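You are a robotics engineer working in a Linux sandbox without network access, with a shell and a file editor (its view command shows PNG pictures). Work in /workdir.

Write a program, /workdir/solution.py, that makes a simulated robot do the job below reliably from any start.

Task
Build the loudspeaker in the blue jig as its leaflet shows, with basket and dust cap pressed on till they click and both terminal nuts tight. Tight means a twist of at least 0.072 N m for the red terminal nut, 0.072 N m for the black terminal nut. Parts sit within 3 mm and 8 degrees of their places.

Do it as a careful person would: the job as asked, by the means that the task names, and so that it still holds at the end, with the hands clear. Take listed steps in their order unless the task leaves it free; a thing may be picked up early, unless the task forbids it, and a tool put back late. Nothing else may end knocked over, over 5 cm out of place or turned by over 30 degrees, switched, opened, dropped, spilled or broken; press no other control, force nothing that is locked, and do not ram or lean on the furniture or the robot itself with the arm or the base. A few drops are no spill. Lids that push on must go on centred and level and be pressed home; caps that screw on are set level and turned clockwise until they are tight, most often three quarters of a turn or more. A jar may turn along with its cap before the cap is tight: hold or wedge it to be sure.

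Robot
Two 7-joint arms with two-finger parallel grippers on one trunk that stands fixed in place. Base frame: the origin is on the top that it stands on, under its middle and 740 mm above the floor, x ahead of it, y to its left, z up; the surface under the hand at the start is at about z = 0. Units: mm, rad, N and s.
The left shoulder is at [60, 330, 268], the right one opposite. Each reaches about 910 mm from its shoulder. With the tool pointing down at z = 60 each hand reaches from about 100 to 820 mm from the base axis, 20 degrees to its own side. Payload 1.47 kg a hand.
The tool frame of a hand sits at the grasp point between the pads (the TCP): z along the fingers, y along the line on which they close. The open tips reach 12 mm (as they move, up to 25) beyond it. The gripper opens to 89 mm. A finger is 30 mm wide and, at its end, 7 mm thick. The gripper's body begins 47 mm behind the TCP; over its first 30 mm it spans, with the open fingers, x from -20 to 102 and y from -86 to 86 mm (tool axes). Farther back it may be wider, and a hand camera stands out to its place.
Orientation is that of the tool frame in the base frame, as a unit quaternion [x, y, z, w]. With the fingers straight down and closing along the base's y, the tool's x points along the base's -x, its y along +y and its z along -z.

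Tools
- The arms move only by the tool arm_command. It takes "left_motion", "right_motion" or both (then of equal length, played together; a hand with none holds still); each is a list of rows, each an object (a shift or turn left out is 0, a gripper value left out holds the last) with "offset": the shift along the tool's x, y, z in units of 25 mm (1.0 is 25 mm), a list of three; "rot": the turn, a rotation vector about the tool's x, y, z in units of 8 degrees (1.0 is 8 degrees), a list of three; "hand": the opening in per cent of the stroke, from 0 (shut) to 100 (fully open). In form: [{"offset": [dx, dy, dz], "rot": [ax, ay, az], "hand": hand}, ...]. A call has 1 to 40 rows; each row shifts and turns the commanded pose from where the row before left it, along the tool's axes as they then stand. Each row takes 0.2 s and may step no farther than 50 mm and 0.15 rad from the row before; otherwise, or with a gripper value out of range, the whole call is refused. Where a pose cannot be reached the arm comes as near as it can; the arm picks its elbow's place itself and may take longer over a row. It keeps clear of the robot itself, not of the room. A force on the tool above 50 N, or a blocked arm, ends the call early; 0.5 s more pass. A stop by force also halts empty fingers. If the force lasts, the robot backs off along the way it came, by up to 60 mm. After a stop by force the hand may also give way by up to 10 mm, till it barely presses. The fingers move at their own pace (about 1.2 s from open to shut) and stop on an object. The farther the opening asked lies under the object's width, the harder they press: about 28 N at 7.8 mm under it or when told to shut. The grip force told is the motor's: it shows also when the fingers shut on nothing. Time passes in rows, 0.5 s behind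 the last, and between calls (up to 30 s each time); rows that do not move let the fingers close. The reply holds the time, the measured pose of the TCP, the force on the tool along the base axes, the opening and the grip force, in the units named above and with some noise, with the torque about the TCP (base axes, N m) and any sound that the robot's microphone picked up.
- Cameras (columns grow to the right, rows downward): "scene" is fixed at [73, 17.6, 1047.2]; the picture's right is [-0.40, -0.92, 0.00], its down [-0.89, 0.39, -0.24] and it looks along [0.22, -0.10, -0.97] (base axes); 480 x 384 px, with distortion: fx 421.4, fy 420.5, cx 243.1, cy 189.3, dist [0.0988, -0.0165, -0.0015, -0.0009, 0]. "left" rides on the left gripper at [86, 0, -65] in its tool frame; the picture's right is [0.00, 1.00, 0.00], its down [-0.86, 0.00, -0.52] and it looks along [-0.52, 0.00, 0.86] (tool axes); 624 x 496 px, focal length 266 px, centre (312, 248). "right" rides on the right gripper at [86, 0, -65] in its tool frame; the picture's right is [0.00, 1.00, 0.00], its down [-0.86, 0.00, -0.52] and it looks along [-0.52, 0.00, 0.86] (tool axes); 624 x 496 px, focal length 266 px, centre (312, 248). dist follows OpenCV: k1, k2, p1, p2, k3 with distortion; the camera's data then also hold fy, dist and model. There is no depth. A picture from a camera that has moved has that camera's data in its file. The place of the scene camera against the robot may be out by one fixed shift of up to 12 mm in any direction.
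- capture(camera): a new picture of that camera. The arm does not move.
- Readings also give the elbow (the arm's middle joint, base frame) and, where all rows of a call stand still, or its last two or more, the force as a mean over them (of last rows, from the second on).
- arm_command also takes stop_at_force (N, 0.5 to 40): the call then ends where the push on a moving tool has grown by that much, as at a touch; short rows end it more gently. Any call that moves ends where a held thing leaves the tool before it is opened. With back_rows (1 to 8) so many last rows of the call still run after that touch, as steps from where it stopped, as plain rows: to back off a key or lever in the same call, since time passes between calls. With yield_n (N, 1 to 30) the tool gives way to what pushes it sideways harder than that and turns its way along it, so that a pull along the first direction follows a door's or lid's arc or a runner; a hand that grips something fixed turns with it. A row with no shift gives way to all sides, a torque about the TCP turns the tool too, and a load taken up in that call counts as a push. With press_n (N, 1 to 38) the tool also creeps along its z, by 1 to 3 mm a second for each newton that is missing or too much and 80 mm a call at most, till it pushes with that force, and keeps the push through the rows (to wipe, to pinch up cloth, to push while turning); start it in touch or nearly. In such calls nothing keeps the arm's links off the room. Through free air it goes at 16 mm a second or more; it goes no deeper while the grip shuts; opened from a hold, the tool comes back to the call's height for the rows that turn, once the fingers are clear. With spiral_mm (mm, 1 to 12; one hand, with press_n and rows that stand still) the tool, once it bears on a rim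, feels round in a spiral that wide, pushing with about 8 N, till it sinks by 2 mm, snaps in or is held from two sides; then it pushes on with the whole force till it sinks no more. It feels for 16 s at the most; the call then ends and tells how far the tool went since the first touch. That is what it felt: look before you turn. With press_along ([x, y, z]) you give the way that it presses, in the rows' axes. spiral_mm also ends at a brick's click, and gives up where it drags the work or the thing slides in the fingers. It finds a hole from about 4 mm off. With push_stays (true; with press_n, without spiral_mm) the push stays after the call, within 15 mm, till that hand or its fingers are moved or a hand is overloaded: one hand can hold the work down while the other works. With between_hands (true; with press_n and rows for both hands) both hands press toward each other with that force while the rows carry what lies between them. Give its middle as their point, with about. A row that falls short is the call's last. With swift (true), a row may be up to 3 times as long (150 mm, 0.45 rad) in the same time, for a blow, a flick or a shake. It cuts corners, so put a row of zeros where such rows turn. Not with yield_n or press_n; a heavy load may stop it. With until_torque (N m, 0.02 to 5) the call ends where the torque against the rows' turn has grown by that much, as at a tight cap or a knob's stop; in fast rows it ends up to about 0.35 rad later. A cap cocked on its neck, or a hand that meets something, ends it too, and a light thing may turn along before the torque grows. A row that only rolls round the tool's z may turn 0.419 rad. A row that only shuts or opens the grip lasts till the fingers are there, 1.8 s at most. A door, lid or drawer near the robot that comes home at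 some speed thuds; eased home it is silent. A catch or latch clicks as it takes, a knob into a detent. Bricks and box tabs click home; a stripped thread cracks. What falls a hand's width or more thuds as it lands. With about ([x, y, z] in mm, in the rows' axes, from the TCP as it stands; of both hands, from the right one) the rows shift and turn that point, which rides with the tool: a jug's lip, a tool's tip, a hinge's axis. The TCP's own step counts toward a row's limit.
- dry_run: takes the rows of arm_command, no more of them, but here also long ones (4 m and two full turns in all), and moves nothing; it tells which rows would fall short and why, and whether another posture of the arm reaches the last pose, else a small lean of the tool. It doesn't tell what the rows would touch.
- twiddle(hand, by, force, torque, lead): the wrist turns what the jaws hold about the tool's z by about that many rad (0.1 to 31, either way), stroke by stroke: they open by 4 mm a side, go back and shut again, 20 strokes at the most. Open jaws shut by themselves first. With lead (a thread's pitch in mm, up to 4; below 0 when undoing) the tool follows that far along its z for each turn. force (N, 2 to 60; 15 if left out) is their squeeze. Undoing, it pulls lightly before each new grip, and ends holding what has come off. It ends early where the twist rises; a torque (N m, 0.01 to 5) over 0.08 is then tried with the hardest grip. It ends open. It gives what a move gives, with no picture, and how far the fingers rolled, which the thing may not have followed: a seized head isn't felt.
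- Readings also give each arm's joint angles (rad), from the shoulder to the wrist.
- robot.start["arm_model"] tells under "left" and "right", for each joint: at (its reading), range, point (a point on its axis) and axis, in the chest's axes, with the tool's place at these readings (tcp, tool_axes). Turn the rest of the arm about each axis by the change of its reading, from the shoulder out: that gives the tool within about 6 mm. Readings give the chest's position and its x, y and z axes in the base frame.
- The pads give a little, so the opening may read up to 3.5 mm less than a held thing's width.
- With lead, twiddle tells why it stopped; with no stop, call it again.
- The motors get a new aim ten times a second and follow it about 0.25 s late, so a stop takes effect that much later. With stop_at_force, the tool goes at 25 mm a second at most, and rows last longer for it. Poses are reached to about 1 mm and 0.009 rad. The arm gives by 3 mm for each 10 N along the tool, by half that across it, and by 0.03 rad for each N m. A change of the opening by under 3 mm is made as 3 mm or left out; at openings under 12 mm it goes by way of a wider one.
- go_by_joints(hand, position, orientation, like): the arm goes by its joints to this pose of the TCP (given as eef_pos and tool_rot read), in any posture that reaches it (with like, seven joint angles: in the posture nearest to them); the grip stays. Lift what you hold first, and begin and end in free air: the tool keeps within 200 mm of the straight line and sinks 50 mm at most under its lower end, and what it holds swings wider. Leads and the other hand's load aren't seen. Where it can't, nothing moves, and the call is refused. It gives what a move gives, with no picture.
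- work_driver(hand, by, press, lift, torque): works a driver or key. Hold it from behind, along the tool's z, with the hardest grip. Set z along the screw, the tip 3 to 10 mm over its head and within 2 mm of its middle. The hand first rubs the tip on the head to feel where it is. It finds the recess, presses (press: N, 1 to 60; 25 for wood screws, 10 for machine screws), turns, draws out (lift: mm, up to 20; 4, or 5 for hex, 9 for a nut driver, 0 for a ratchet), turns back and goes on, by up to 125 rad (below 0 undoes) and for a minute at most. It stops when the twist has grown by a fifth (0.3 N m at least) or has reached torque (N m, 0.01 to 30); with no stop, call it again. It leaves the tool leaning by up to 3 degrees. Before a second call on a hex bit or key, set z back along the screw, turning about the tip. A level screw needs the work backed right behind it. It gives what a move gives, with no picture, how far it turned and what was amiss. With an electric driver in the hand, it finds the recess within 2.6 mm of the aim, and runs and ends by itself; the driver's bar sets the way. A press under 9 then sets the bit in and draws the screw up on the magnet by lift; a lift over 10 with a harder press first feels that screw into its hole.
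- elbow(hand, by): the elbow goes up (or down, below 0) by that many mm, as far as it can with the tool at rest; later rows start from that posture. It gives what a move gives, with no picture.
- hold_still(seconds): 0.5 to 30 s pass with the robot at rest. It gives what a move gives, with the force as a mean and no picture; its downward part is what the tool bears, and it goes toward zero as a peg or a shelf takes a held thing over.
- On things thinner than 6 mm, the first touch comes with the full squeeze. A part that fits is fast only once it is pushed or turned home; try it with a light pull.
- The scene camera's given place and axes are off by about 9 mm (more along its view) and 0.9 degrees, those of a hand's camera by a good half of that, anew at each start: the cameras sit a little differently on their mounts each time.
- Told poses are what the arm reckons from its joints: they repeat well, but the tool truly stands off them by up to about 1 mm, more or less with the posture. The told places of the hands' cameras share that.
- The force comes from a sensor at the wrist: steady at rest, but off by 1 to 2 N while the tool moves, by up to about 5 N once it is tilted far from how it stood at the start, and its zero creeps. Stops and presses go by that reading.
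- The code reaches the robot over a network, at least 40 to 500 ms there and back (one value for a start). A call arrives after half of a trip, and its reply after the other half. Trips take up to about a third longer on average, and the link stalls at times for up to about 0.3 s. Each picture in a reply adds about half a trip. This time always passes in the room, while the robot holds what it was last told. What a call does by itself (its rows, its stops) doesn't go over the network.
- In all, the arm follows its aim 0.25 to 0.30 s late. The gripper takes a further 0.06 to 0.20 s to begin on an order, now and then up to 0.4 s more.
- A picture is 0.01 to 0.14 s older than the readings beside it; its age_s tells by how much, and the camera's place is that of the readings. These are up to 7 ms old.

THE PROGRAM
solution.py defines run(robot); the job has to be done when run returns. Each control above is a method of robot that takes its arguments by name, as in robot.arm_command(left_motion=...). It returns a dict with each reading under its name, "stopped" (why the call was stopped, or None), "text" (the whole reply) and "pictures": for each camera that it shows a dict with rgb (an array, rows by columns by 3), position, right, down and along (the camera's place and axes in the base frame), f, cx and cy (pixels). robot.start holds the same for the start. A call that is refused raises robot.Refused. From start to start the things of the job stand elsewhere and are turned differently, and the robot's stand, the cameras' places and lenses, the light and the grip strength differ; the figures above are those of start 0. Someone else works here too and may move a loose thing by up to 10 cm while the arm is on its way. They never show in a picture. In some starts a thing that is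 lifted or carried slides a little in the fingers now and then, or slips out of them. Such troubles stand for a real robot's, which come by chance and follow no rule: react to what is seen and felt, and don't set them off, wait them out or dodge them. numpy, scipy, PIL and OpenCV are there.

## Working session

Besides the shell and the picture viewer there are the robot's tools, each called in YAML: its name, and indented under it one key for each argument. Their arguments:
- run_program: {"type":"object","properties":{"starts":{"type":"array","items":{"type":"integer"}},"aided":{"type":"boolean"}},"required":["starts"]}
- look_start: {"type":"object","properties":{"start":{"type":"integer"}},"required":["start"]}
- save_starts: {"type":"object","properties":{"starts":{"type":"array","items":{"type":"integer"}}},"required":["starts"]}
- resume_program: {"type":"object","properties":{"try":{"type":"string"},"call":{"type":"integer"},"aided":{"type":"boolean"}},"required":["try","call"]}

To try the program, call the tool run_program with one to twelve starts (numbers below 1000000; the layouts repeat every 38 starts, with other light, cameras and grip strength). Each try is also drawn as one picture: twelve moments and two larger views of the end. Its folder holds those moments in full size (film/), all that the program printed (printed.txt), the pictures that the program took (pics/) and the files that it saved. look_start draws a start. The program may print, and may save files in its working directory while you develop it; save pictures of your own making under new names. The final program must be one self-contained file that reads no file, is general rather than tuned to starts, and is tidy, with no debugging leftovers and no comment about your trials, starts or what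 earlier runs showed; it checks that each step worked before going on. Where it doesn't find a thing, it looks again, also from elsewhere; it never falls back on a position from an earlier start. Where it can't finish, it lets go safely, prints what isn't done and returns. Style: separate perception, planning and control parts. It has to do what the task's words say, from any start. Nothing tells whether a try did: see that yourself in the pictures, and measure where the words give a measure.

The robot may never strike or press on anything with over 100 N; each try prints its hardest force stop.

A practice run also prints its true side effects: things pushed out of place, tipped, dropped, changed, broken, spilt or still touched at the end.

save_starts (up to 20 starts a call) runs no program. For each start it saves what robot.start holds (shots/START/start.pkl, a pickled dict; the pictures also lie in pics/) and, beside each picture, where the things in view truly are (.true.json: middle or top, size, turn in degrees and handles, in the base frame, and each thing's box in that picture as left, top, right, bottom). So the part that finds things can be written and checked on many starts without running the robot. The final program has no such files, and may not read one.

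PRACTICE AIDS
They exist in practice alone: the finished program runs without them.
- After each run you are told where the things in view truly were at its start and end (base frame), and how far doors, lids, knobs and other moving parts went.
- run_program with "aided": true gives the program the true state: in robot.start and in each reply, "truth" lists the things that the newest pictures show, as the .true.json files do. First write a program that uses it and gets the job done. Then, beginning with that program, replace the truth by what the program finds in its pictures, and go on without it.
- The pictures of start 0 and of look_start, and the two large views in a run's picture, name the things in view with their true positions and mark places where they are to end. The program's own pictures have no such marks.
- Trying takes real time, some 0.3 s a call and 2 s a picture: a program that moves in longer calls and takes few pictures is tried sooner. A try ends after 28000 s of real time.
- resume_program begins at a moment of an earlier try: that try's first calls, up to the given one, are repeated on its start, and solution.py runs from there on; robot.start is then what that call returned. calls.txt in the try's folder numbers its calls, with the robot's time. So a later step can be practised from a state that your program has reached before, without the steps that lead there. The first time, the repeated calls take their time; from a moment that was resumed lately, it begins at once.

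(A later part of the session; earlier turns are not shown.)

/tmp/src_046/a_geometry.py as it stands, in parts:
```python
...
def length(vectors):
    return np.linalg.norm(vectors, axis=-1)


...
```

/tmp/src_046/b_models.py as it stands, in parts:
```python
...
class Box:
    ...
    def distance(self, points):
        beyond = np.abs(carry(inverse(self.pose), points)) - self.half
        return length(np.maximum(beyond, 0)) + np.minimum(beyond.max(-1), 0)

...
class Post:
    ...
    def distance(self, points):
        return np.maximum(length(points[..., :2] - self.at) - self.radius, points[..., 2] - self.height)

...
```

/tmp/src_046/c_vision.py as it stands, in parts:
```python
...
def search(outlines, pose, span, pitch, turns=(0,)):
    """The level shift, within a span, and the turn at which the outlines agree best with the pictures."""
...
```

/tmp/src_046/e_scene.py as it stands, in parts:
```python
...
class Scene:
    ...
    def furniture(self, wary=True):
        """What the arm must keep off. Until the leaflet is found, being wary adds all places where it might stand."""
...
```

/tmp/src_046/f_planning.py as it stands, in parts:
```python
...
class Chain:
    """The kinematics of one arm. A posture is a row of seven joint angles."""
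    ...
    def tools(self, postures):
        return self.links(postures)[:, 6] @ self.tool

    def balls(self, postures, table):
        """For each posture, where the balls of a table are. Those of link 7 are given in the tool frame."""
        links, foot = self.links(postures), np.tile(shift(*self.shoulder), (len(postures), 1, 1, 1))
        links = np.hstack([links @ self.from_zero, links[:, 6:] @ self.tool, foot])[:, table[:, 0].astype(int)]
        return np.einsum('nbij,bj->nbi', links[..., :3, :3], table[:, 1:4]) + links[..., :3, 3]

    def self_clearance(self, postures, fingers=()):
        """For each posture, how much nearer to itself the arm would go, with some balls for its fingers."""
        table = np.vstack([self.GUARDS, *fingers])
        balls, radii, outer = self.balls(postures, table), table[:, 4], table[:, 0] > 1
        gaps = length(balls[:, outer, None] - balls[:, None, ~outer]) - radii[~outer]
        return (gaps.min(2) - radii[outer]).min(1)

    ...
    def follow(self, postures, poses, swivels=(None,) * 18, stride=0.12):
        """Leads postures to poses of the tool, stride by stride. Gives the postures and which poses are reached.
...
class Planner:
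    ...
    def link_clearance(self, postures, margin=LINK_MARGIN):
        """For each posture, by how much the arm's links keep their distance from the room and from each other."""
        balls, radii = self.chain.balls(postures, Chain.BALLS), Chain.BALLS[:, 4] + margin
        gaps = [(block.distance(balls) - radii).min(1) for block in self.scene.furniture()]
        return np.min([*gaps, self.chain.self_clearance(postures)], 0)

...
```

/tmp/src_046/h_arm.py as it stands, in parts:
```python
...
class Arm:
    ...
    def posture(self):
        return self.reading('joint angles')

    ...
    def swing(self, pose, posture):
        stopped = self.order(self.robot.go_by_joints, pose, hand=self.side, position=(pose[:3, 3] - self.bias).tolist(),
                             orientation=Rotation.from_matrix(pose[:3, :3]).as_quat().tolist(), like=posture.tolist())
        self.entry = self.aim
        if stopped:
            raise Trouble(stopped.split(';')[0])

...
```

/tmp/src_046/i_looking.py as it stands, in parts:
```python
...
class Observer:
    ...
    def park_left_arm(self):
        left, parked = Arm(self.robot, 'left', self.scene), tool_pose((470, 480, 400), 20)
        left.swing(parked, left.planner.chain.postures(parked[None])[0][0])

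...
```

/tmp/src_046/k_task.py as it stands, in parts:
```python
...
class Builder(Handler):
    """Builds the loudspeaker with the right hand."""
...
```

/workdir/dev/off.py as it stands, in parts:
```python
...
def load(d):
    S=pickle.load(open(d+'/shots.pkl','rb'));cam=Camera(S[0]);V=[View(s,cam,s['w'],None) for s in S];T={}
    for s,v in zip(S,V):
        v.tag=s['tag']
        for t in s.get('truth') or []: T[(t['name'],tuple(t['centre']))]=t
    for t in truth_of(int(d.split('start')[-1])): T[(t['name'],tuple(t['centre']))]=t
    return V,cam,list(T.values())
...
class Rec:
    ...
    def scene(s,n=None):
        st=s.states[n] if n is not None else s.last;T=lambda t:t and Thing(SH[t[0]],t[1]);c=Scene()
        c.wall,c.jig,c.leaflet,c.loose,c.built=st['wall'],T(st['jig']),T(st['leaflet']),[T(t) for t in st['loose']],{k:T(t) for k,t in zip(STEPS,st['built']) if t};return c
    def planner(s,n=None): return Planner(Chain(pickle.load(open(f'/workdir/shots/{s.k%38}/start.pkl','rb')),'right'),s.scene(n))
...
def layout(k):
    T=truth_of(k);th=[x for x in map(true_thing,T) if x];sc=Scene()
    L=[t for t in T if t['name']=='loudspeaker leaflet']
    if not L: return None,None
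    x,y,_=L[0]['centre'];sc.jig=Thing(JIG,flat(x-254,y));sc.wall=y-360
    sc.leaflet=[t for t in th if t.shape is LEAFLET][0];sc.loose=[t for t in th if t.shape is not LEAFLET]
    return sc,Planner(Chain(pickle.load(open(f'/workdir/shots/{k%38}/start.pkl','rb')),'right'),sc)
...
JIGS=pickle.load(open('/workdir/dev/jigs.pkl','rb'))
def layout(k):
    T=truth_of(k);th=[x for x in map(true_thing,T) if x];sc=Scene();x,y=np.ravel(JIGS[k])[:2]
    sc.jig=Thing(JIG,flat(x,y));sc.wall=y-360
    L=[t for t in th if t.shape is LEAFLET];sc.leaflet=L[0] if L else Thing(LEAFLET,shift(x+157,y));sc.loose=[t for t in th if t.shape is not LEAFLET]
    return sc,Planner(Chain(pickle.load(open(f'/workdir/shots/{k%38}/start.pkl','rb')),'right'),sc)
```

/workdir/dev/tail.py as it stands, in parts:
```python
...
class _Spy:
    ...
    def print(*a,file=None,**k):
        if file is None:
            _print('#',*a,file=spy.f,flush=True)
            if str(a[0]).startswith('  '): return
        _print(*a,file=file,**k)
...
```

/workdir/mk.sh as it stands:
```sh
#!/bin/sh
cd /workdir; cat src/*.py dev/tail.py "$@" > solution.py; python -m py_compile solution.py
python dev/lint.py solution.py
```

```bash
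cd /workdir; cat runs/0{34,38,42,46}_*/log.txt | grep "built gasket" | awk '{print $(NF-1), $NF}' | sort -n | uniq -c | head -20 | tr '\n' ';'; echo; ./pr 046_start119 160 | awk '/--- gasket/{f=1} f' | cut -c1-200 | head -24; n=$(grep -m1 "blocked" runs/046_start119/log.txt | awk '{print $1}'); echo $n; awk -v n=$n '$1>=n-4 && $1<=n+9 && $1!="#"' runs/046_start119/log.txt | grep -v "(1, {})" | sed "s/\"right joints allow[^\"]*\"//; s/'hand': 'right', //; s/'right_motion': //" | cut -c1-480; sed -n 235,305p src/f_planning.py; grep -n -A3 "^MAST\|^LEFT_ARM_PARKED\|^RIGHT_" src/b_models.py
```

```text
      1 0.22 True;      1 0.26 False;      1 0.28 False;      1 0.3 False;      1 0.36 True;      1 0.38 True;      1 0.61 True;      1 0.65 False;      2 0.68 True;      3 0.69 True;      3 0.71 True;      2 0.72 False;      2 0.72 True;      1 0.73 False;      1 0.73 True;      2 0.74 True;      2 0.75 True;      1 0.76 False;      4 0.76 True;      5 0.77 True;
--- gasket segment 1900.3 992
locate gasket segment [-0.5 0.3 0] [166.4 -166.8 0] 0.88
down gasket segment lean 8 10.5 9.9 False [-0.1 -0.5 0.1 -0.2 0.2 -0.1]
grip [0.8 -0.6 0.1 0.1 0 -0.7] 0.86
Trouble: stopped (right hand): the arm was blocked (forearm on something outside).
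Trouble: stopped (right hand): the arm was blocked (forearm on something outside).
Trouble: stopped (right hand): the arm was blocked (forearm on something outside).
Trouble: stopped (right hand): the arm was blocked (forearm on something outside).
Trouble: stopped (right hand): the arm was blocked (forearm on something outside).
Trouble: stopped (right hand): the arm was blocked (forearm on something outside).
Trouble: stopped (right hand): the arm was blocked (forearm on something outside).
Trouble: stopped (right hand): the arm was blocked (forearm on something outside).
Trouble: stopped (right hand): the arm was blocked (forearm on something outside).
Trouble: stopped (right hand): the arm was blocked (forearm on something outside).
Trouble: stopped (right hand): the arm was blocked (forearm on something outside).
Trouble: stopped (right hand): the arm was blocked (forearm on something outside).
Giving up: too many tries failed.
Not done: gasket segment, gasket segment, gasket segment, gasket segment
1005
1001 arm_command {(1, {'hand': 0.0})} -> 1920.1 [205.4, -165.5, 28.0] [-0.3, 0.3, 0.7] [-0.04, -0.05, 0.02] 9.9 27.8 [0.424, -0.319, 0.468, 3.007, 0.415, 0.579, -2.892] []
1003 capture 191
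1004 arm_command {(6, {'offset': [0.001, 0.002, -0.594], 'rot': [0.0, 0.0, 0.0]})} -> 1923.7 [216.9, -161.6, 116.1] [-0.7, 0.1, 0.1] [-0.01, -0.09, 0.01] 9.9 28.0 [0.398, -0.639, 0.393, 2.887, 0.346, 1.019, -2.89] []
1005 go_by_joints {'position': [190.5, -90.66, 115.93], 'like': [0.72, -0.58, 0.49, 2.87, 0.16, 0.81, 1.53]} -> 1927.1 [214.0, -145.9, 114.6] [-0.3, 0.5, 0.4] [-0.08, -0.05, 0.0] 9.9 27.8 [0.515, -0.7, 0.293, 2.962, 0.412, 0.913, -1.861] ['the right forearm leant on something, up to 38 N', 'hardest press of base, trunk or arm so far: 38 N', 'stops so far: 1', 'stopped (right hand): the arm was blocked (forearm on something outside); the commanded pose is now the measured one'
1006 arm_command {(1, {'offset': [0.0, 0.0, 0.0], 'rot': [0.0, 0.0, 0.0]})} -> 1928.2 [213.9, -145.9, 114.5] [-0.3, 0.3, 0.4] [-0.05, -0.04, 0.01] 9.9 27.9 [0.515, -0.7, 0.293, 2.962, 0.412, 0.913, -1.861] [, 'the right forearm leant on something, up to 11 N', 'hardest press of base, trunk or arm so far: 38 N', 'stops so far: 1']
1007 arm_command {(1, {'offset': [0.011, -0.001, -0.079], 'rot': [0.0, 0.0, 0.0]})} -> 1929.2 [212.5, -146.1, 115.1] [-0.6, 0.6, -0.1] [-0.08, -0.07, 0.0] 9.9 28.1 [0.515, -0.703, 0.295, 2.96, 0.41, 0.922, -1.859] [, 'the right forearm leant on something, up to 22 N', 'hardest press of base, trunk or arm so far: 38 N', 'stops so far: 1']
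1008 go_by_joints {'position': [190.5, -90.66, 115.93], 'like': [0.72, -0.58, 0.49, 2.87, 0.16, 0.81, 1.53]} -> 1931.3 [213.7, -145.3, 115.3] [-0.9, 0.3, 0.5] [-0.05, -0.13, 0.0] 9.9 27.5 [0.511, -0.71, 0.304, 2.964, 0.421, 0.913, -1.798] ['the right forearm leant on something, up to 49 N', 'hardest press of base, trunk or arm so far: 48 N', 'stops so far: 2', 'stopped (right hand): the arm was blocked (forearm on something outside); the commanded pose is now the measured one
1009 arm_command {(1, {'offset': [0.0, 0.0, 0.0], 'rot': [0.0, 0.0, 0.0]})} -> 1932.3 [213.7, -145.4, 115.3] [-0.7, 0.1, 0.5] [-0.02, -0.1, 0.0] 9.9 27.7 [0.511, -0.71, 0.304, 2.964, 0.421, 0.913, -1.798] [, 'the right forearm leant on something, up to 27 N', 'hardest press of base, trunk or arm so far: 48 N', 'stops so far: 2']
1010 arm_command {(1, {'offset': [0.008, -0.0, -0.064], 'rot': [0.0, 0.0, 0.0]})} -> 1933.4 [213.1, -145.9, 115.3] [-0.4, 0.4, 0.3] [-0.07, -0.06, 0.0] 9.9 27.8 [0.511, -0.71, 0.304, 2.964, 0.417, 0.918, -1.798] [, 'the right forearm leant on something, up to 21 N', 'hardest press of base, trunk or arm so far: 48 N', 'stops so far: 2']
1011 go_by_joints {'position': [190.5, -90.66, 115.93], 'like': [0.72, -0.58, 0.49, 2.87, 0.16, 0.81, 1.53]} -> 1935.5 [212.8, -145.2, 115.2] [-0.4, 0.2, 0.4] [-0.05, -0.05, 0.01] 9.9 28.1 [0.506, -0.724, 0.319, 2.971, 0.433, 0.911, -1.709] ['the right forearm leant on something, up to 50 N', 'hardest press of base, trunk or arm so far: 49 N', 'stops so far: 3', 'stopped (right hand): the arm was blocked (forearm on something outside); the commanded pose is now the measured o
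1012 arm_command {(1, {'offset': [0.0, 0.0, 0.0], 'rot': [0.0, 0.0, 0.0]})} -> 1936.5 [212.7, -145.3, 115.1] [-0.6, 0.3, 0.5] [-0.05, -0.09, 0.0] 9.9 27.7 [0.506, -0.724, 0.319, 2.971, 0.433, 0.911, -1.709] [, 'the right forearm leant on something, up to 27 N', 'hardest press of base, trunk or arm so far: 49 N', 'stops so far: 3']
1013 arm_command {(1, {'offset': [0.011, -0.001, -0.084], 'rot': [0.0, 0.0, 0.0]})} -> 1937.5 [211.7, -146.0, 115.4] [-0.4, 0.3, 0.6] [-0.05, -0.06, 0.0] 9.9 28.4 [0.506, -0.724, 0.319, 2.969, 0.429, 0.922, -1.709] [, 'the right forearm leant on something, up to 22 N', 'hardest press of base, trunk or arm so far: 49 N', 'stops so far: 3']
1014 go_by_joints {'position': [190.5, -90.66, 115.93], 'like': [0.72, -0.58, 0.49, 2.87, 0.16, 0.81, 1.53]} -> 1939.6 [211.6, -145.2, 115.5] [-0.3, 0.7, 0.4] [-0.11, -0.04, 0.01] 9.9 28.1 [0.504, -0.731, 0.328, 2.971, 0.436, 0.918, -1.648] ['the right forearm leant on something, up to 51 N', 'hardest press of base, trunk or arm so far: 49 N', 'stops so far: 4', 'stopped (right hand): the arm was blocked (forearm on something outside); the commanded pose is now the measured o
    def swings(self, start, end):
        return np.linspace(start, end, int(np.abs(end - start)[:6].max() / self.LONGEST_SWING) + 2)[1:]


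def survey_poses(planner, camera, area, views, count, start):
    """Poses from which the camera adds most to what some views show of an area, in a handy order."""
    scene, (low, high) = planner.scene, area
    spots = grid(spaced(low[0], high[0], 25), spaced(low[1], high[1], 25), [5])
    places = grid(spaced(max(low[0] - 90, 40), high[0] + 60, 90), spaced(low[1] - 60, high[1] - 40, 90), [190, 300])
    poses = np.array([tool_pose(place, yaw) for place in places for yaw in range(15, 360, 60)])
    postures, found = planner.postures(poses[:, None])
    found[found] = planner.room_clearance(postures[found, 0], Hand(FULL_OPENING)) > 25
    poses, postures = poses[found], postures[found, 0]
    if not found.any():
        return

    def rays_from(sight):
        """The lines of sight to the spots, and how well each spot is seen."""
        nearness = np.clip(2.6 - length(spots - sight.eye) / 240, 0, 1)
        return unit(spots - sight.eye), scene.in_sight(sight, spots) * nearness

    rays, quality = map(np.array, zip(*[rays_from(Sight(pose, camera, FULL_OPENING)) for pose in poses]))
    wanted, sights, chosen = np.ones(len(spots)), list(views), []
    for _ in range(count):
        for known_rays, known in map(rays_from, sights):
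            wanted *= 1 - 0.7 * known
            quality *= 1 - known * np.clip(0.95 - length(rays - known_rays) / 0.5, 0, 1)
        chosen.append((quality @ wanted).argmax())
        sights = [Sight(poses[chosen[-1]], camera, FULL_OPENING)]
    while chosen:
        nearest = chosen.pop(length((postures[chosen] - start) * JOINT_COSTS).argmin())
        start = postures[nearest]
        yield poses[nearest]


def aimed_at(camera, point, yaw, pitch, distance):
    """The pose of the tool at which the camera has a point before it, at some distance."""
    pose = tool_pose((0, 0, 0), yaw, pitch)
    return shift(*point - carry(pose @ camera.mount, distance * unit(np.array([0, -0.1, 1])))) @ pose


def low_viewpoints(planner, camera, thing, hand):
    """Poses all round a thing from which the camera sees under what stands on it."""
    poses = np.array([aimed_at(camera, thing.place, yaw, 25, 280) for yaw in range(0, 360, 45)])
    postures, found = planner.postures(poses[:, None])
    return [pose for pose, posture in zip(poses[found], postures[found]) if planner.clearance(posture, hand) > 15]


def viewpoints(planner, camera, thing, hand, eyes, start):
    """Yields poses for a close look at a thing, from another side than some eyes have."""
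    sides = grid(range(0, 360, 30), (0, -20, 20), (175, 215, 290))
    poses = np.array([aimed_at(camera, thing.middle, *side) for side in sides])
    postures, found = planner.postures(poses[:, None])
    lines = (poses @ camera.mount)[:, :3, 3] - thing.middle
    costs = length(lines) / 60 + length((postures[:, 0] - start) * JOINT_COSTS) + 4 * length(poses[:, :2, 2])
    costs += 3 * planner.chain.cramped(postures[:, 0])
    for eye in eyes:
        costs += 12 * np.maximum(0.7 - length(unit(lines) - unit(eye - thing.middle)), 0)
    points, others = thing.skin()[::len(thing.shape.skin) // 16], planner.scene.around(thing)
    for index in [index for index in np.argsort(costs) if found[index]]:
        sight = Sight(poses[index], camera, hand.opening)
        if (hand.lowest(poses[index]) > SAFE_HEIGHT - 10 and planner.scene.in_sight(sight, points).mean() > 0.7
                and (thing not in planner.scene.loose or unhidden(sight, points, others).mean() > 0.6)
                and planner.clearance(postures[index], hand) > 12):
            yield poses[index]


259:RIGHT_FOOT, RIGHT_COLUMN = Post((60, -330), 64, 14), Post((60, -330), 49, 320)
260:LEFT_ARM_PARKED = [Post((60, 330), 80, 600), Box('white', (25, 185, 200), (145, 330, 470)),
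261-                   Box('white', (-60, 230, 470), (520, 560, 750)), Box('white', (370, 380, 380), (600, 600, 750))]
262:MAST = [Post((0, 0), 50, 50), Post((0, 0), 40, 95), Box('black', (-90, -28, 90), (85, 28, 130)),
263-        Box('black', (-32, -22, 0), (22, 22, 900), shift(-24, 0, 117) @ turn(y=-7))]
264-FULL_OPENING = 88.9
265-CAMERA_MOUNT = shift(86, 0, -65) @ turn(y=-31.15) @ turn(z=90)
```

```bash
cd /workdir; cat > /tmp/a.py <<'E'
exec(open('/workdir/dev/off.py').read())
r=Rec('046_start119');P=r.planner(1004)
for q in ([0.398, -0.639, 0.393, 2.887, 0.346, 1.019, -2.89],[0.515, -0.7, 0.293, 2.962, 0.412, 0.913, -1.861],[0.504, -0.731, 0.328, 2.971, 0.436, 0.918, -1.648],[0.72, -0.58, 0.49, 2.87, 0.16, 0.81, 1.53]):
    q=np.array([q]);B=P.chain.balls(q,Chain.BALLS)[0]
    print(P.chain.tools(q)[0,:3,3],P.link_clearance(q),P.chain.self_clearance(q))
    for b,t in list(zip(B,Chain.BALLS))[6:14]: print('  ',int(t[0]),b.round(),[round(float(k.distance(b)-t[4])) for k in P.scene.furniture()])
E
python /tmp/a.py; ls runs/046_start119/film; grep -h "blocked" runs/046_start119/log.txt | grep -v "^#" | sed 's/.*\] [0-9.]* [0-9.]* \[\([^]]*\)\] \[.the right.*/\1/' | tail -9; awk '$1>1036 && $1!="#"' runs/046_start119/log.txt | sed "s/\"right joints allow[^\"]*\"//; s/'hand': 'right', //; s/'right_motion': //" | cut -c1-260 | head -12
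```

```text
[ 216.43 -161.67  115.7 ] [9.31] [47.94]
   2 [ -83. -353.  528.] [82, 776, 558, 492, 524, 802, 418, 373, 454, 271, 764]
   3 [ -29. -414.  548.] [19, 720, 607, 544, 582, 826, 436, 391, 507, 331, 737]
   3 [  27. -391.  539.] [56, 678, 594, 532, 573, 796, 441, 396, 498, 329, 698]
   3 [  68. -346.  523.] [99, 635, 546, 483, 526, 736, 423, 378, 455, 295, 648]
   3 [  61. -271.  498.] [169, 637, 466, 402, 446, 666, 393, 348, 386, 217, 632]
   4 [ 101. -237.  451.] [210, 604, 441, 374, 419, 625, 353, 308, 335, 210, 578]
   4 [ 165. -258.  411.] [189, 540, 469, 395, 444, 622, 313, 268, 323, 262, 503]
   4 [ 208. -233.  369.] [210, 493, 450, 371, 422, 582, 267, 222, 286, 267, 440]
[ 213.74 -146.44  114.04] [-16.89] [41.65]
   2 [ -88. -380.  521.] [55, 781, 586, 519, 551, 828, 411, 366, 467, 298, 767]
   3 [ -33. -440.  537.] [-7, 724, 633, 569, 608, 852, 425, 380, 517, 356, 738]
   3 [  22. -416.  527.] [31, 683, 619, 555, 598, 820, 429, 384, 507, 352, 698]
   3 [  62. -369.  512.] [76, 641, 569, 505, 549, 760, 412, 367, 462, 314, 649]
   3 [  52. -294.  489.] [146, 645, 489, 424, 469, 690, 384, 339, 392, 234, 634]
   4 [  91. -257.  443.] [190, 614, 460, 394, 440, 648, 345, 300, 340, 221, 582]
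   4 [ 152. -276.  398.] [171, 553, 485, 413, 463, 643, 300, 255, 323, 267, 507]
   4 [ 193. -249.  356.] [194, 508, 462, 384, 440, 601, 254, 223, 282, 266, 444]
[ 211.83 -145.19  115.71] [-17.07] [37.89]
   2 [ -97. -381.  516.] [54, 790, 589, 521, 553, 833, 406, 361, 463, 299, 771]
   3 [ -42. -440.  534.] [-7, 732, 635, 570, 608, 856, 422, 377, 515, 356, 743]
   3 [  13. -415.  526.] [32, 691, 619, 555, 597, 823, 428, 383, 505, 350, 704]
   3 [  53. -368.  511.] [77, 649, 568, 504, 548, 762, 411, 366, 461, 311, 655]
   3 [  43. -293.  487.] [147, 654, 489, 424, 468, 693, 382, 337, 390, 231, 640]
   4 [  82. -257.  441.] [190, 622, 459, 394, 439, 651, 343, 298, 338, 217, 588]
   4 [ 144. -275.  398.] [172, 560, 483, 412, 462, 645, 300, 255, 321, 262, 512]
   4 [ 187. -248.  357.] [195, 514, 460, 383, 439, 602, 255, 218, 280, 261, 450]
[191.18 -91.68 116.86] [4.07] [45.27]
   2 [ -61. -386.  534.] [49, 754, 586, 521, 556, 819, 424, 379, 480, 304, 753]
   3 [  12. -419.  556.] [14, 679, 608, 548, 587, 814, 444, 399, 516, 341, 710]
   3 [  54. -377.  544.] [70, 651, 579, 519, 559, 772, 446, 401, 493, 323, 677]
   3 [  75. -320.  525.] [125, 628, 520, 458, 500, 710, 425, 380, 441, 273, 643]
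   3 [  39. -256.  495.] [184, 659, 452, 387, 431, 662, 390, 345, 376, 195, 648]
   4 [  62. -212.  445.] [235, 643, 414, 349, 395, 619, 347, 302, 317, 168, 606]
   4 [ 132. -203.  412.] [244, 573, 410, 340, 389, 582, 314, 269, 287, 200, 530]
   4 [ 162. -166.  368.] [277, 538, 374, 299, 357, 532, 266, 221, 234, 189, 475]
00_0s.png
01_52s.png
02_102s.png
03_190s.png
04_304s.png
05_479s.png
06_665s.png
07_865s.png
08_1070s.png
09_1318s.png
10_1631s.png
11_1994s.png
0.504, -0.731, 0.328, 2.971, 0.436, 0.918, -1.648
0.501, -0.74, 0.339, 2.971, 0.44, 0.925, -1.588
0.497, -0.752, 0.353, 2.974, 0.452, 0.922, -1.51
0.496, -0.759, 0.36, 2.979, 0.459, 0.92, -1.461
0.49, -0.771, 0.374, 2.985, 0.469, 0.918, -1.381
0.49, -0.778, 0.382, 2.988, 0.476, 0.913, -1.326
0.489, -0.791, 0.396, 2.993, 0.487, 0.908, -1.243
0.487, -0.799, 0.407, 2.993, 0.49, 0.908, -1.175
0.485, -0.808, 0.419, 2.998, 0.496, 0.902, -1.093
1037 arm_command {(1, {'offset': [0.0, 0.0, 0.0], 'rot': [0.0, 0.0, 0.0]})} -> 1970.7 [210.9, -140.9, 118.8] [-0.4, 0.1, 0.4] [-0.02, -0.04, 0.0] 9.9 27.5 [0.487, -0.799, 0.407, 2.993, 0.49, 0.908, -1.175] [, 'the right forearm leant on something, up to 13 N',
1038 go_by_joints {'position': [190.5, -90.66, 115.93], 'like': [0.72, -0.58, 0.49, 2.87, 0.16, 0.81, 1.53]} -> 1972.7 [211.5, -140.6, 119.0] [-0.8, 0.0, 0.5] [-0.01, -0.1, -0.01] 9.9 27.9 [0.485, -0.808, 0.419, 2.998, 0.496, 0.902, -1.093] ['the right forearm
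1039 arm_command {(1, {'hand': 100.0})} -> 1974.9 [211.5, -140.6, 118.9] [-0.5, 0.4, 0.6] [-0.06, -0.06, 0.0] 88.8 0.0 [0.487, -0.81, 0.421, 2.998, 0.494, 0.902, -1.091] [, 'the right forearm leant on something, up to 14 N', 'hardest press of base, trunk or ar
1040 go_by_joints {'position': [210.8, -140.01, 154.13], 'like': [0.2, -1.01, 0.63, 2.91, 0.67, 1.18, -1.27]} -> 1976.9 [210.6, -139.7, 154.0] [-0.3, 0.2, 0.4] [-0.03, -0.04, 0.0] 88.8 0.0 [0.173, -1.026, 0.658, 2.904, 0.698, 1.199, -1.29] ['the right forearm 
1041 go_by_joints {'position': [249.6, -176.17, 190.15], 'like': [-0.06, -1.0, 0.64, 2.77, 0.54, 1.31, 0.95]} -> 1980.4 [249.6, -176.3, 190.2] [-0.5, 0.2, 0.3] [-0.03, -0.07, 0.01] 88.8 0.1 [-0.077, -1.011, 0.648, 2.77, 0.559, 1.321, 0.942] ['hardest press of 
1042 arm_command {(1, {})} -> 1981.5 [249.5, -176.2, 190.2] [-0.5, 0.2, 0.3] [-0.04, -0.07, 0.0] 88.8 0.1 [-0.075, -1.011, 0.648, 2.77, 0.559, 1.319, 0.941] [, 'hardest press of base, trunk or arm so far: 49 N', 'stops so far: 12']
1043 capture 192
1044 go_by_joints {'position': [165.6, -96.29, 190.04], 'like': [0.06, -1.21, 0.86, 2.71, 0.79, 1.51, -1.97]} -> 1986.2 [165.4, -96.4, 190.5] [-0.3, 0.0, 0.1] [0.0, -0.02, 0.0] 88.8 0.0 [0.122, -1.148, 0.831, 2.71, 0.742, 1.456, -1.916] ['hardest press of base
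1045 arm_command {(1, {})} -> 1987.3 [165.5, -96.5, 190.3] [-0.3, -0.1, -0.1] [0.01, -0.03, 0.01] 88.8 0.0 [0.12, -1.148, 0.831, 2.71, 0.742, 1.456, -1.915] [, 'hardest press of base, trunk or arm so far: 49 N', 'stops so far: 12']
1046 capture 193
1047 arm_command {(1, {'offset': [0.007, 0.006, 0.013], 'rot': [0.0, 0.0, 0.0]})} -> 1988.8 [165.4, -96.4, 189.3] [-0.6, 0.2, 0.0] [-0.03, -0.06, 0.01] 88.8 0.1 [0.122, -1.147, 0.833, 2.714, 0.744, 1.452, -1.915] [, 'hardest press of base, trunk or arm so far:
1048 arm_command {(1, {'offset': [0.0, 0.0, 0.0], 'rot': [0.0, 0.0, 0.0]})} -> 1989.9 [165.4, -96.4, 189.4] [-0.4, 0.0, 0.2] [0.0, -0.04, 0.01] 88.8 0.1 [0.122, -1.147, 0.833, 2.714, 0.744, 1.452, -1.915] [, 'hardest press of base, trunk or arm so far: 49 N', 
```

View /workdir/runs/046_start119/film.png

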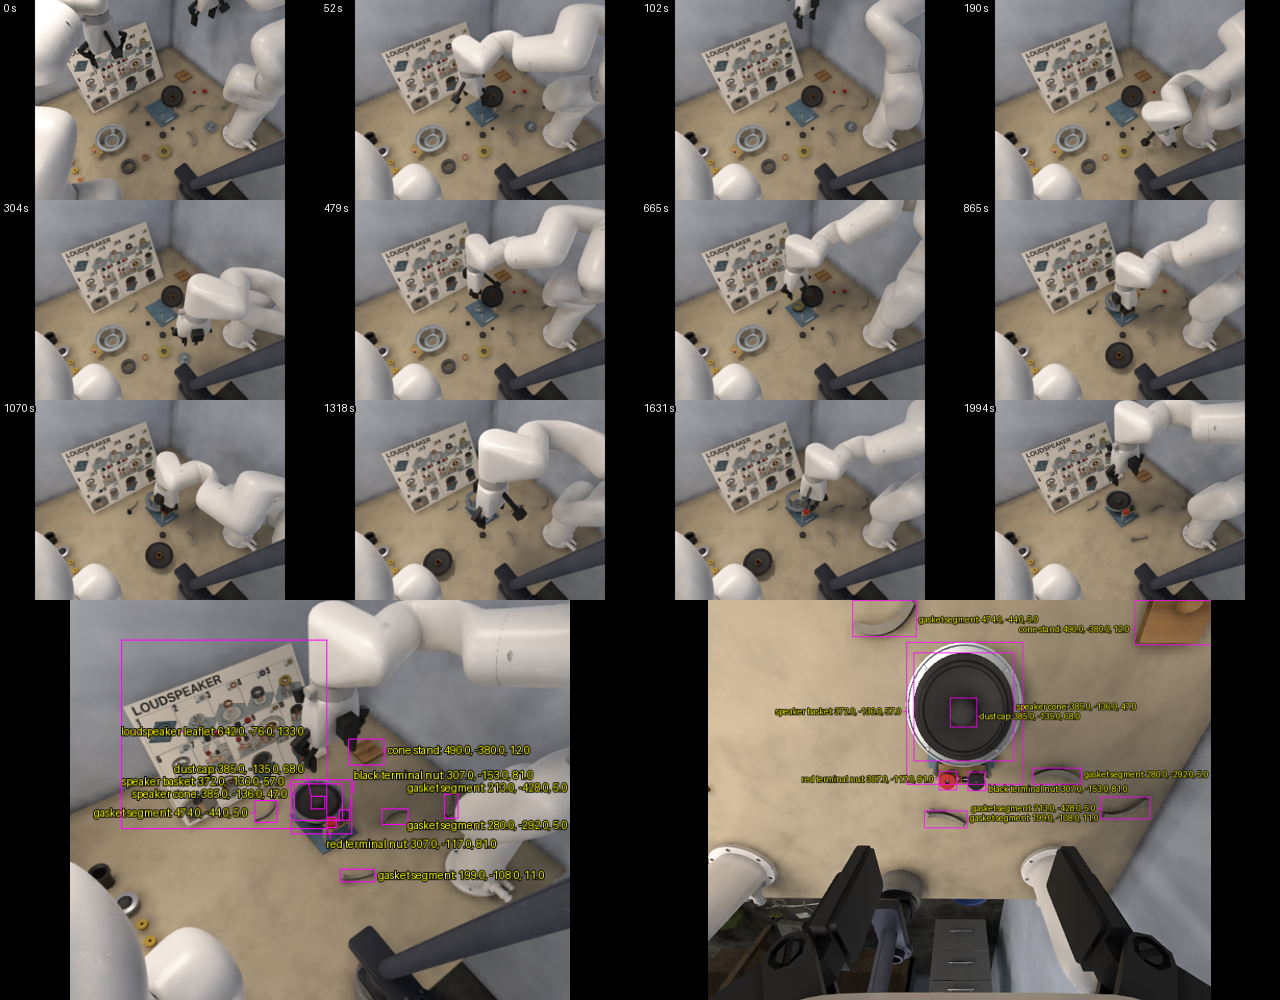

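```bash
cd /workdir; cat > /tmp/a.py <<'E'
exec(open('/workdir/dev/off.py').read())
ch=layout(5)[1].chain;R=[]
for f in sorted(glob.glob('/workdir/runs/0[34]*/log.txt')):
    prev=None;k=int(re.search(r'start(\d+)',f)[1])%38;wall=np.ravel(JIGS[k])[1]-360
    for l in open(f):
        m=re.search(r"\] [\d.]+ [\d.]+ (\[[^]]*\]) \[",l)
        if not m or l[0]=='#': continue
        q=np.array(eval(m[1]))
        if 'go_by_joints' in l and "'right'" in l and prev is not None:
            R.append((f.split('/')[-2],int(l.split()[0]),prev,np.array(eval(re.search(r"'like': (\[[^]]*\])",l)[1])),q,'stopped' in l,wall))
        prev=q
P,L,Q=(np.array([r[i] for r in R]) for i in (2,3,4));st=np.array([r[5] for r in R]);W=np.array([r[6] for r in R])
E=lambda q:ch.balls(q,Chain.BALLS)[:,7]
d=length(E(L)-E(Q));ok=~st
print(len(R),np.percentile(d[ok],[50,90,99,99.9,100]))
gl,gq,gp=(E(x)[:,1]-62-W for x in (L,Q,P))
print('planned gap<25',(gl<25).sum(),'<40',(gl<40).sum(),'<60',(gl<60).sum(),'reached<5',(gq[ok]<5).sum())
for i in np.argsort(-d*ok)[:14]: print(R[i][:2],round(d[i]),P[i],L[i],Q[i],round(gl[i]),round(gq[i]))
print()
for i in np.argsort(gq+1000*st)[:12]: print(R[i][:2],round(d[i]),P[i],L[i],Q[i],round(gl[i]),round(gq[i]))
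pickle.dump(R,open('/tmp/gj.pkl','wb'));print(ch.low,ch.high)
E
python /tmp/a.py
```

```text
9608 [ 2.8   7.89 17.03 28.03 36.82]
planned gap<25 87 <40 462 <60 1494 reached<5 0
('034_start83', 664) 37 [-0.31 -0.95  0.    2.55  0.    1.54  1.52] [ 0.05 -1.48  0.53  2.51  0.59  2.02 -3.02] [ 0.16 -1.43  0.52  2.52  0.56  1.96 -2.93] 107 76
('031_start83', 32) 36 [-0.28 -0.97  0.01  2.87  0.    1.25  0.51] [ 0.08 -1.46  0.53  2.51  0.58  2.   -2.99] [ 0.18 -1.4   0.51  2.51  0.54  1.95 -2.91] 99 71
('046_start115', 798) 35 [-0.58 -0.38  0.76  2.67  0.36  0.79 -0.51] [-0.77 -0.58  1.15  2.55  0.66  0.97  3.01] [-0.85 -0.69  1.21  2.54  0.76  1.04  2.93] 181 212
('034_start83', 32) 33 [-0.29 -0.98  0.    2.88  0.01  1.24  0.5 ] [ 0.08 -1.46  0.53  2.51  0.58  2.   -2.99] [ 0.18 -1.41  0.52  2.52  0.56  1.95 -2.91] 99 71
('046_start119', 142) 32 [ 0.75 -0.56  0.48  2.8   0.46  0.96 -2.27] [-0.02 -1.29  1.13  2.73  1.1   1.61 -2.79] [ 0.03 -1.2   1.11  2.73  1.06  1.53 -2.75] 127 113
('046_start119', 164) 31 [ 0.76 -0.56  0.47  2.81  0.46  0.96 -2.27] [-0.02 -1.29  1.12  2.73  1.1   1.61 -2.78] [ 0.03 -1.2   1.11  2.73  1.06  1.53 -2.75] 126 112
('046_start115', 677) 29 [-1.09 -0.28  0.98  2.48  0.01  1.09 -0.69] [-1.37 -0.93  1.08  2.79  0.9   1.13 -2.55] [-1.3  -0.85  1.02  2.8   0.82  1.06 -2.49] 286 264
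('042_start107', 526) 29 [ 0.49 -0.75  0.79  2.79  0.61  1.02 -0.79] [ 0.1  -1.23  1.16  2.78  1.08  1.39 -2.7 ] [ 0.14 -1.14  1.15  2.78  1.03  1.31 -2.66] 99 90
('038_start103', 590) 28 [ 0.18 -1.    0.59  2.43  0.49  1.62 -1.8 ] [ 0.11 -1.04  0.62  2.43  0.53  1.65 -2.9 ] [ 0.21 -0.99  0.58  2.44  0.47  1.61 -2.83] 55 34
('046_start120', 54) 28 [-1.1  -1.12  0.21  2.63  0.19  1.62 -1.  ] [-1.96 -1.22  0.28  2.67  0.26  1.68 -1.05] [-1.87 -1.2   0.23  2.67  0.22  1.66 -0.98] 605 607
('046_start121', 204) 28 [ 0.29 -1.2   0.56  2.86  0.52  1.44  0.18] [-0.2  -1.33  0.54  2.51  0.55  1.87 -2.24] [-0.12 -1.28  0.52  2.52  0.52  1.83 -2.17] 175 151
('042_start107', 77) 27 [ 0.12 -0.88  0.7   2.7   0.56  1.25  0.15] [ 0.09 -1.32  0.82  2.76  0.79  1.59 -1.98] [ 0.16 -1.26  0.79  2.76  0.75  1.53 -1.93] 72 53
('038_start98', 559) 26 [-0.02 -1.04  0.    2.8  -0.    1.38  0.78] [-0.63 -1.24  0.    2.64  0.    1.74 -2.98] [-0.54 -1.25 -0.04  2.64 -0.04  1.74 -2.91] 301 278
('046_start119', 1044) 26 [-0.07 -1.01  0.65  2.77  0.56  1.32  0.94] [ 0.06 -1.21  0.86  2.71  0.79  1.51 -1.97] [ 0.12 -1.15  0.83  2.71  0.74  1.46 -1.92] 84 68

('034_start93', 165) 13 [ 0.16 -0.86  0.7   2.89  0.6   1.06 -0.19] [ 0.42 -0.67  0.43  2.94  0.35  0.85 -2.87] [ 0.48 -0.66  0.37  2.95  0.3   0.84 -2.83] 17 8
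('031_start92', 431) 5 [ 0.7  -0.66  0.02  2.84  0.02  0.96  0.71] [ 0.87 -0.88  0.    3.09 -0.31  0.73 -2.85] [ 0.89 -0.89 -0.02  3.09 -0.33  0.75 -2.84] 12 8
('031_start92', 415) 7 [ 0.7  -0.66  0.02  2.83  0.02  0.97  0.71] [ 0.89 -0.86  0.    3.1  -0.4   0.7  -2.24] [ 0.91 -0.88 -0.02  3.1  -0.41  0.72 -2.23] 14 9
('031_start85', 147) 6 [ 0.62 -0.67  0.42  2.96  0.34  0.84  0.72] [ 0.94 -0.6  -0.    2.94 -0.    0.8  -2.98] [ 0.97 -0.61 -0.02  2.94 -0.02  0.81 -2.97] 14 9
('038_start103', 540) 3 [-0.05 -0.86  0.73  2.    0.55  1.81  2.45] [ 0.73 -0.54  0.36  1.91  0.27  1.69 -0.24] [ 0.75 -0.54  0.35  1.91  0.27  1.68 -0.23] 11 10
('038_start98', 86) 3 [ 1.48 -0.74  0.    2.77  0.01  1.11 -1.92] [ 0.92 -0.96  0.29  2.81  0.27  1.27 -0.84] [ 0.92 -0.97  0.28  2.82  0.27  1.27 -0.83] 14 12
('038_start107', 66) 7 [ 0.98 -0.29  0.03  2.61  0.19  1.14  0.39] [ 0.7  -0.58  0.49  2.84  0.41  0.99 -2.81] [ 0.74 -0.57  0.45  2.84  0.39  0.98 -2.79] 15 12
('042_start107', 66) 7 [ 0.99 -0.29  0.02  2.61  0.18  1.14  0.38] [ 0.7  -0.58  0.49  2.84  0.41  0.99 -2.81] [ 0.74 -0.57  0.45  2.84  0.38  0.98 -2.79] 15 12
('046_start123', 171) 2 [ 0.58 -0.67  0.4   2.98  0.34  0.81 -1.44] [ 0.95 -0.61 -0.    2.95  0.    0.81 -2.98] [ 0.96 -0.61 -0.01  2.94 -0.01  0.81 -2.97] 12 12
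('046_start115', 309) 4 [ 0.45 -0.7   0.91  2.69  0.41  1.31  2.52] [ 0.71 -0.58  0.49  2.82  0.3   1.15 -0.12] [ 0.73 -0.58  0.47  2.82  0.29  1.15 -0.11] 15 12
('038_start106', 918) 1 [ 0.53 -0.69  0.61  2.76  0.45  1.37 -1.2 ] [ 0.97 -0.55  0.51  2.8   0.4   1.24 -2.25] [ 0.97 -0.56  0.52  2.8   0.4   1.24 -2.25] 13 13
('038_start103', 243) 6 [ 0.67 -0.56  0.5   2.81  0.21  1.12 -0.36] [ 0.71 -0.57  0.5   2.87 -0.02  0.8  -1.47] [ 0.74 -0.56  0.47  2.88 -0.04  0.8  -1.45] 17 15
[-3.02 -1.99 -3.02 -0.02 -3.02 -1.63 -3.02] [3.02 2.03 3.02 3.13 3.02 3.08 3.02]
```

```bash
cd /workdir; cat > /tmp/e1.py <<'E'

def experiment(robot):
    b=Builder(robot);b.park_left_arm();arm=b.arm;ch=arm.planner.chain
    def go(q):
        q=np.array(q,float)
        try: arm.swing(ch.tools(q[None])[0],q)
        except Trouble as e: print('X',e)
        print('E',q.round(2),arm.posture.round(2),arm.reply['t'],(ch.balls(arm.posture[None],Chain.BALLS)-ch.balls(q[None],Chain.BALLS))[0,7].round())
    A=[0.398, -0.639, 0.393, 2.887, 0.346, 1.019, -2.89];B=[0.72, -0.58, 0.49, 2.87, 0.16, 0.81, 1.53]
    go([0.2,-0.6,0.3,2.5,0.3,1.3,0]);go(A);go(B);go(A)
    for q in np.linspace(A,B,5)[1:]: go(q)
E
./mk.sh /tmp/e1.py; cat > /tmp/a.py <<'E'
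exec(open('/workdir/dev/off.py').read())
ch=layout(5)[1].chain
A=np.array([0.398, -0.639, 0.393, 2.887, 0.346, 1.019, -2.89]);B=np.array([0.72, -0.58, 0.49, 2.87, 0.16, 0.81, 1.53])
T=ch.tools(B[None])
for s in (45,30,20,10,0,-10,-20): 
    q,ok=ch.follow(B[None],T,[s]*40);print(s,q,ok,ch.balls(q,Chain.BALLS)[0,7])
q=A[None]
for f in np.linspace(0,1,41):
    q,ok=ch.follow(q,ch.tools((A+(B-A)*f)[None]))
    if round(f*40)%5==0: print(f,q,ch.balls(q,Chain.BALLS)[0,7],ch.self_clearance((A+(B-A)*f)[None]))
E
python /tmp/a.py
```

```text
45 [[ 0.18 -0.94  1.06  2.82  0.76  1.04  1.06]] [ True] [-126.22 -350.07  509.41]
30 [[ 0.4  -0.73  0.85  2.85  0.5   0.89  1.27]] [ True] [ -58.98 -385.39  543.92]
20 [[ 0.6  -0.62  0.63  2.87  0.28  0.83  1.44]] [ True] [ -12.03 -407.95  554.51]
10 [[ 0.85 -0.55  0.34  2.87  0.04  0.8   1.62]] [ True] [  35.26 -429.32  555.87]
0 [[ 1.16 -0.52 -0.    2.87 -0.2   0.81  1.8 ]] [ True] [  82.52 -448.83  548.57]
-10 [[ 1.48 -0.54 -0.34  2.86 -0.43  0.87  1.98]] [ True] [ 129.64 -465.66  532.75]
-20 [[ 1.76 -0.62 -0.63  2.84 -0.62  0.95  2.13]] [ True] [ 175.97 -478.85  508.3 ]
0.0 [[ 0.4  -0.64  0.39  2.89  0.35  1.02 -2.89]] [ -29.23 -413.69  547.96] [47.94]
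0.125 [[ 0.32 -0.67  0.53  2.88  0.42  1.02 -2.41]] [ -42.54 -396.72  547.97] [47.6]
0.25 [[ 0.24 -0.71  0.67  2.87  0.49  1.03 -1.94]] [ -59.25 -379.28  544.95] [47.25]
0.375 [[ 0.16 -0.77  0.81  2.86  0.58  1.06 -1.48]] [ -79.88 -361.34  537.82] [46.91]
0.5 [[ 0.09 -0.86  0.93  2.84  0.68  1.09 -1.03]] [-104.29 -343.36  525.27] [46.58]
0.625 [[ 0.04 -0.96  1.03  2.82  0.78  1.15 -0.57]] [-131.1  -326.57  506.39] [46.24]
0.75 [[-0.   -1.08  1.11  2.81  0.88  1.21 -0.12]] [-157.84 -312.63  481.56] [45.91]
0.875 [[-0.02 -1.2   1.17  2.79  0.96  1.28  0.35]] [-182.02 -302.77  452.54] [45.59]
1.0 [[-0.03 -1.32  1.21  2.78  1.04  1.36  0.83]] [-202.19 -297.37  421.51] [45.27]
```

run_program:
  starts: [124]

```text
start 124: the program ran to its end; ended at 31 s after 9 calls; force stops 0; side effects: none; picture: runs/047_start124/film.png
truly, at the start (base frame, mm): pole plate middle [253.0, -250.0, 11.0], turned 116.0 degrees; copper ring middle [286.0, -344.0, 3.0], turned -87.0 degrees; ring magnet middle [353.0, -280.0, 6.0], turned 99.0 degrees; top plate middle [146.0, -222.0, 6.0], turned 33.0 degrees; red terminal collar middle [434.0, -266.0, 4.0], turned 34.0 degrees; black terminal collar middle [345.0, -773.0, 4.0], turned 97.0 degrees; yellow spider middle [445.0, -587.0, 4.0], turned -148.0 degrees; speaker cone middle [328.0, -693.0, 33.0], turned 118.0 degrees; gasket segment middle [134.0, -456.0, 5.0], turned -26.0 degrees; gasket segment middle [114.0, -678.0, 5.0], turned -161.0 degrees; gasket segment middle [323.0, -688.0, 5.0], turned -92.0 degrees; gasket segment middle [538.0, -755.0, 5.0], turned 168.0 degrees; speaker basket middle [397.0, -100.0, 29.0], turned 89.0 degrees; red terminal nut middle [104.0, -547.0, 6.0], turned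 -134.0 degrees; black terminal nut middle [238.0, -397.0, 6.0], turned 103.0 degrees; dust cap middle [501.0, -458.0, 7.0], turned -101.0 degrees
truly, at the end (base frame, mm): pole plate middle [253.0, -250.0, 11.0], turned 116.0 degrees; copper ring middle [286.0, -344.0, 3.0], turned -87.0 degrees; ring magnet middle [353.0, -280.0, 6.0], turned 99.0 degrees; top plate middle [146.0, -222.0, 6.0], turned 33.0 degrees; red terminal collar middle [434.0, -266.0, 4.0], turned 34.0 degrees; yellow spider middle [445.0, -587.0, 4.0], turned -148.0 degrees; speaker cone middle [328.0, -693.0, 33.0], turned 118.0 degrees; gasket segment middle [323.0, -688.0, 5.0], turned -92.0 degrees; gasket segment middle [538.0, -755.0, 5.0], turned 168.0 degrees; speaker basket middle [397.0, -100.0, 29.0], turned 89.0 degrees; black terminal nut middle [238.0, -397.0, 6.0], turned 103.0 degrees; dust cap middle [501.0, -458.0, 7.0], turned -101.0 degrees; orange washer middle [250.0, 5.0, 3.0], turned -90.0 degrees; orange washer middle [290.0, 5.0, 3.0], turned -90.0 degrees; orange washer middle [250.0, 50.0, 3.0], turned -90.0 degrees; brass thumb nut middle [330.0, 5.0, 6.0], turned -90.0 degrees
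E [ 0.2 -0.6  0.3  2.5  0.3  1.3  0. ] [ 0.21 -0.6   0.29  2.5   0.3   1.3   0.  ] 6.3 [ 0. -1. -0.]
E [ 0.4  -0.64  0.39  2.89  0.35  1.02 -2.89] [ 0.44 -0.63  0.34  2.89  0.31  1.01 -2.86] 10.5 [ 7. -7.  0.]
E [ 0.72 -0.58  0.49  2.87  0.16  0.81  1.53] [ 0.7  -0.59  0.51  2.88  0.18  0.81  1.52] 16.3 [-4.  1. -0.]
E [ 0.4  -0.64  0.39  2.89  0.35  1.02 -2.89] [ 0.44 -0.63  0.34  2.89  0.31  1.01 -2.86] 22.1 [ 5. -8. -1.]
E [ 0.48 -0.62  0.42  2.88  0.3   0.97 -1.78] [ 0.45 -0.64  0.45  2.88  0.32  0.97 -1.8 ] 24.2 [-6.  3. -1.]
E [ 0.56 -0.61  0.44  2.88  0.25  0.91 -0.68] [ 0.58 -0.61  0.42  2.88  0.25  0.91 -0.68] 26.4 [ 1. -3. -1.]
E [ 0.64 -0.59  0.47  2.87  0.21  0.86  0.42] [ 0.64 -0.6   0.47  2.87  0.21  0.86  0.42] 28.5 [-0.  0.  0.]
E [ 0.72 -0.58  0.49  2.87  0.16  0.81  1.53] [ 0.71 -0.59  0.51  2.87  0.18  0.81  1.52] 30.6 [-3.  1. -0.]
cpu 1
```

```bash
cd /workdir; cat > /tmp/a.py <<'E'
exec(open('/workdir/dev/off.py').read())
ch=layout(5)[1].chain;R=pickle.load(open('/tmp/gj.pkl','rb'))
P,L,Q=(np.array([r[i] for r in R]) for i in (2,3,4));st=np.array([r[5] for r in R]);W=np.array([r[6] for r in R])
def gap(q): return (ch.balls(q,Chain.BALLS)[...,1]-Chain.BALLS[:,4]-W[:,None]).min(1)
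t=time.time()
for k in (0,.3,.5,.7,1):
    G=[]
    for f in (.25,.5,.75):
        S=P+(L-P)*f;D,ok=ch.follow(S+np.clip(k*(L-S),-2.5,2.5),ch.tools(S),(None,)*4,3)
        # linear version
        e=.02;D2=S+(ch.follow(S+e*(L-S),ch.tools(S),(None,)*3)[0]-S)*k/e
        G.append(gap(D2))
    G=np.min(G,0);o=np.argsort(G)
    print(k,[(G<x).sum() for x in (-20,-7,0,10)],[(R[i][0][:3]+R[i][0][9:],R[i][1],round(G[i])) for i in o if not st[i]][:8],[round(G[i]) for i in o if R[i][:2]==('046_start119',1005)])
E
python /tmp/a.py; grep -l "leant on" runs/*/log.txt
```

```text
0 [np.int64(0), np.int64(0), np.int64(11), np.int64(20)] [('046119', 1040, 1), ('03898', 589, 9), ('046119', 156, 9), ('046119', 150, 9), ('046119', 179, 9), ('046119', 164, 9), ('046119', 113, 10), ('03185', 220, 10)] [14]
0.3 [np.int64(11), np.int64(17), np.int64(21), np.int64(52)] [('046125', 545, -19), ('038103', 593, -10), ('038106', 738, -10), ('042107', 853, -8), ('042111', 717, -7), ('042107', 81, -6), ('03883', 198, -5), ('038106', 363, -3)] [-8]
0.5 [np.int64(20), np.int64(35), np.int64(46), np.int64(92)] [('046125', 545, -61), ('038106', 738, -40), ('042107', 853, -39), ('046125', 528, -31), ('038103', 593, -31), ('038107', 597, -28), ('038107', 661, -28), ('038107', 509, -27)] [-19]
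0.7 [np.int64(34), np.int64(56), np.int64(80), np.int64(150)] [('046125', 545, -102), ('042107', 853, -68), ('038106', 738, -68), ('038107', 597, -61), ('038107', 661, -61), ('038107', 509, -61), ('046125', 528, -61), ('034100', 74, -56)] [-25]
1 [np.int64(63), np.int64(110), np.int64(146), np.int64(233)] [('046125', 545, -149), ('046118', 823, -110), ('042107', 853, -107), ('038106', 738, -104), ('038107', 597, -97), ('038107', 661, -97), ('038107', 509, -96), ('034100', 74, -95)] [-25]
runs/027_start48/log.txt
runs/028_start39/log.txt
runs/028_start42/log.txt
runs/028_start81/log.txt
runs/038_start103/log.txt
runs/046_start119/log.txt
```

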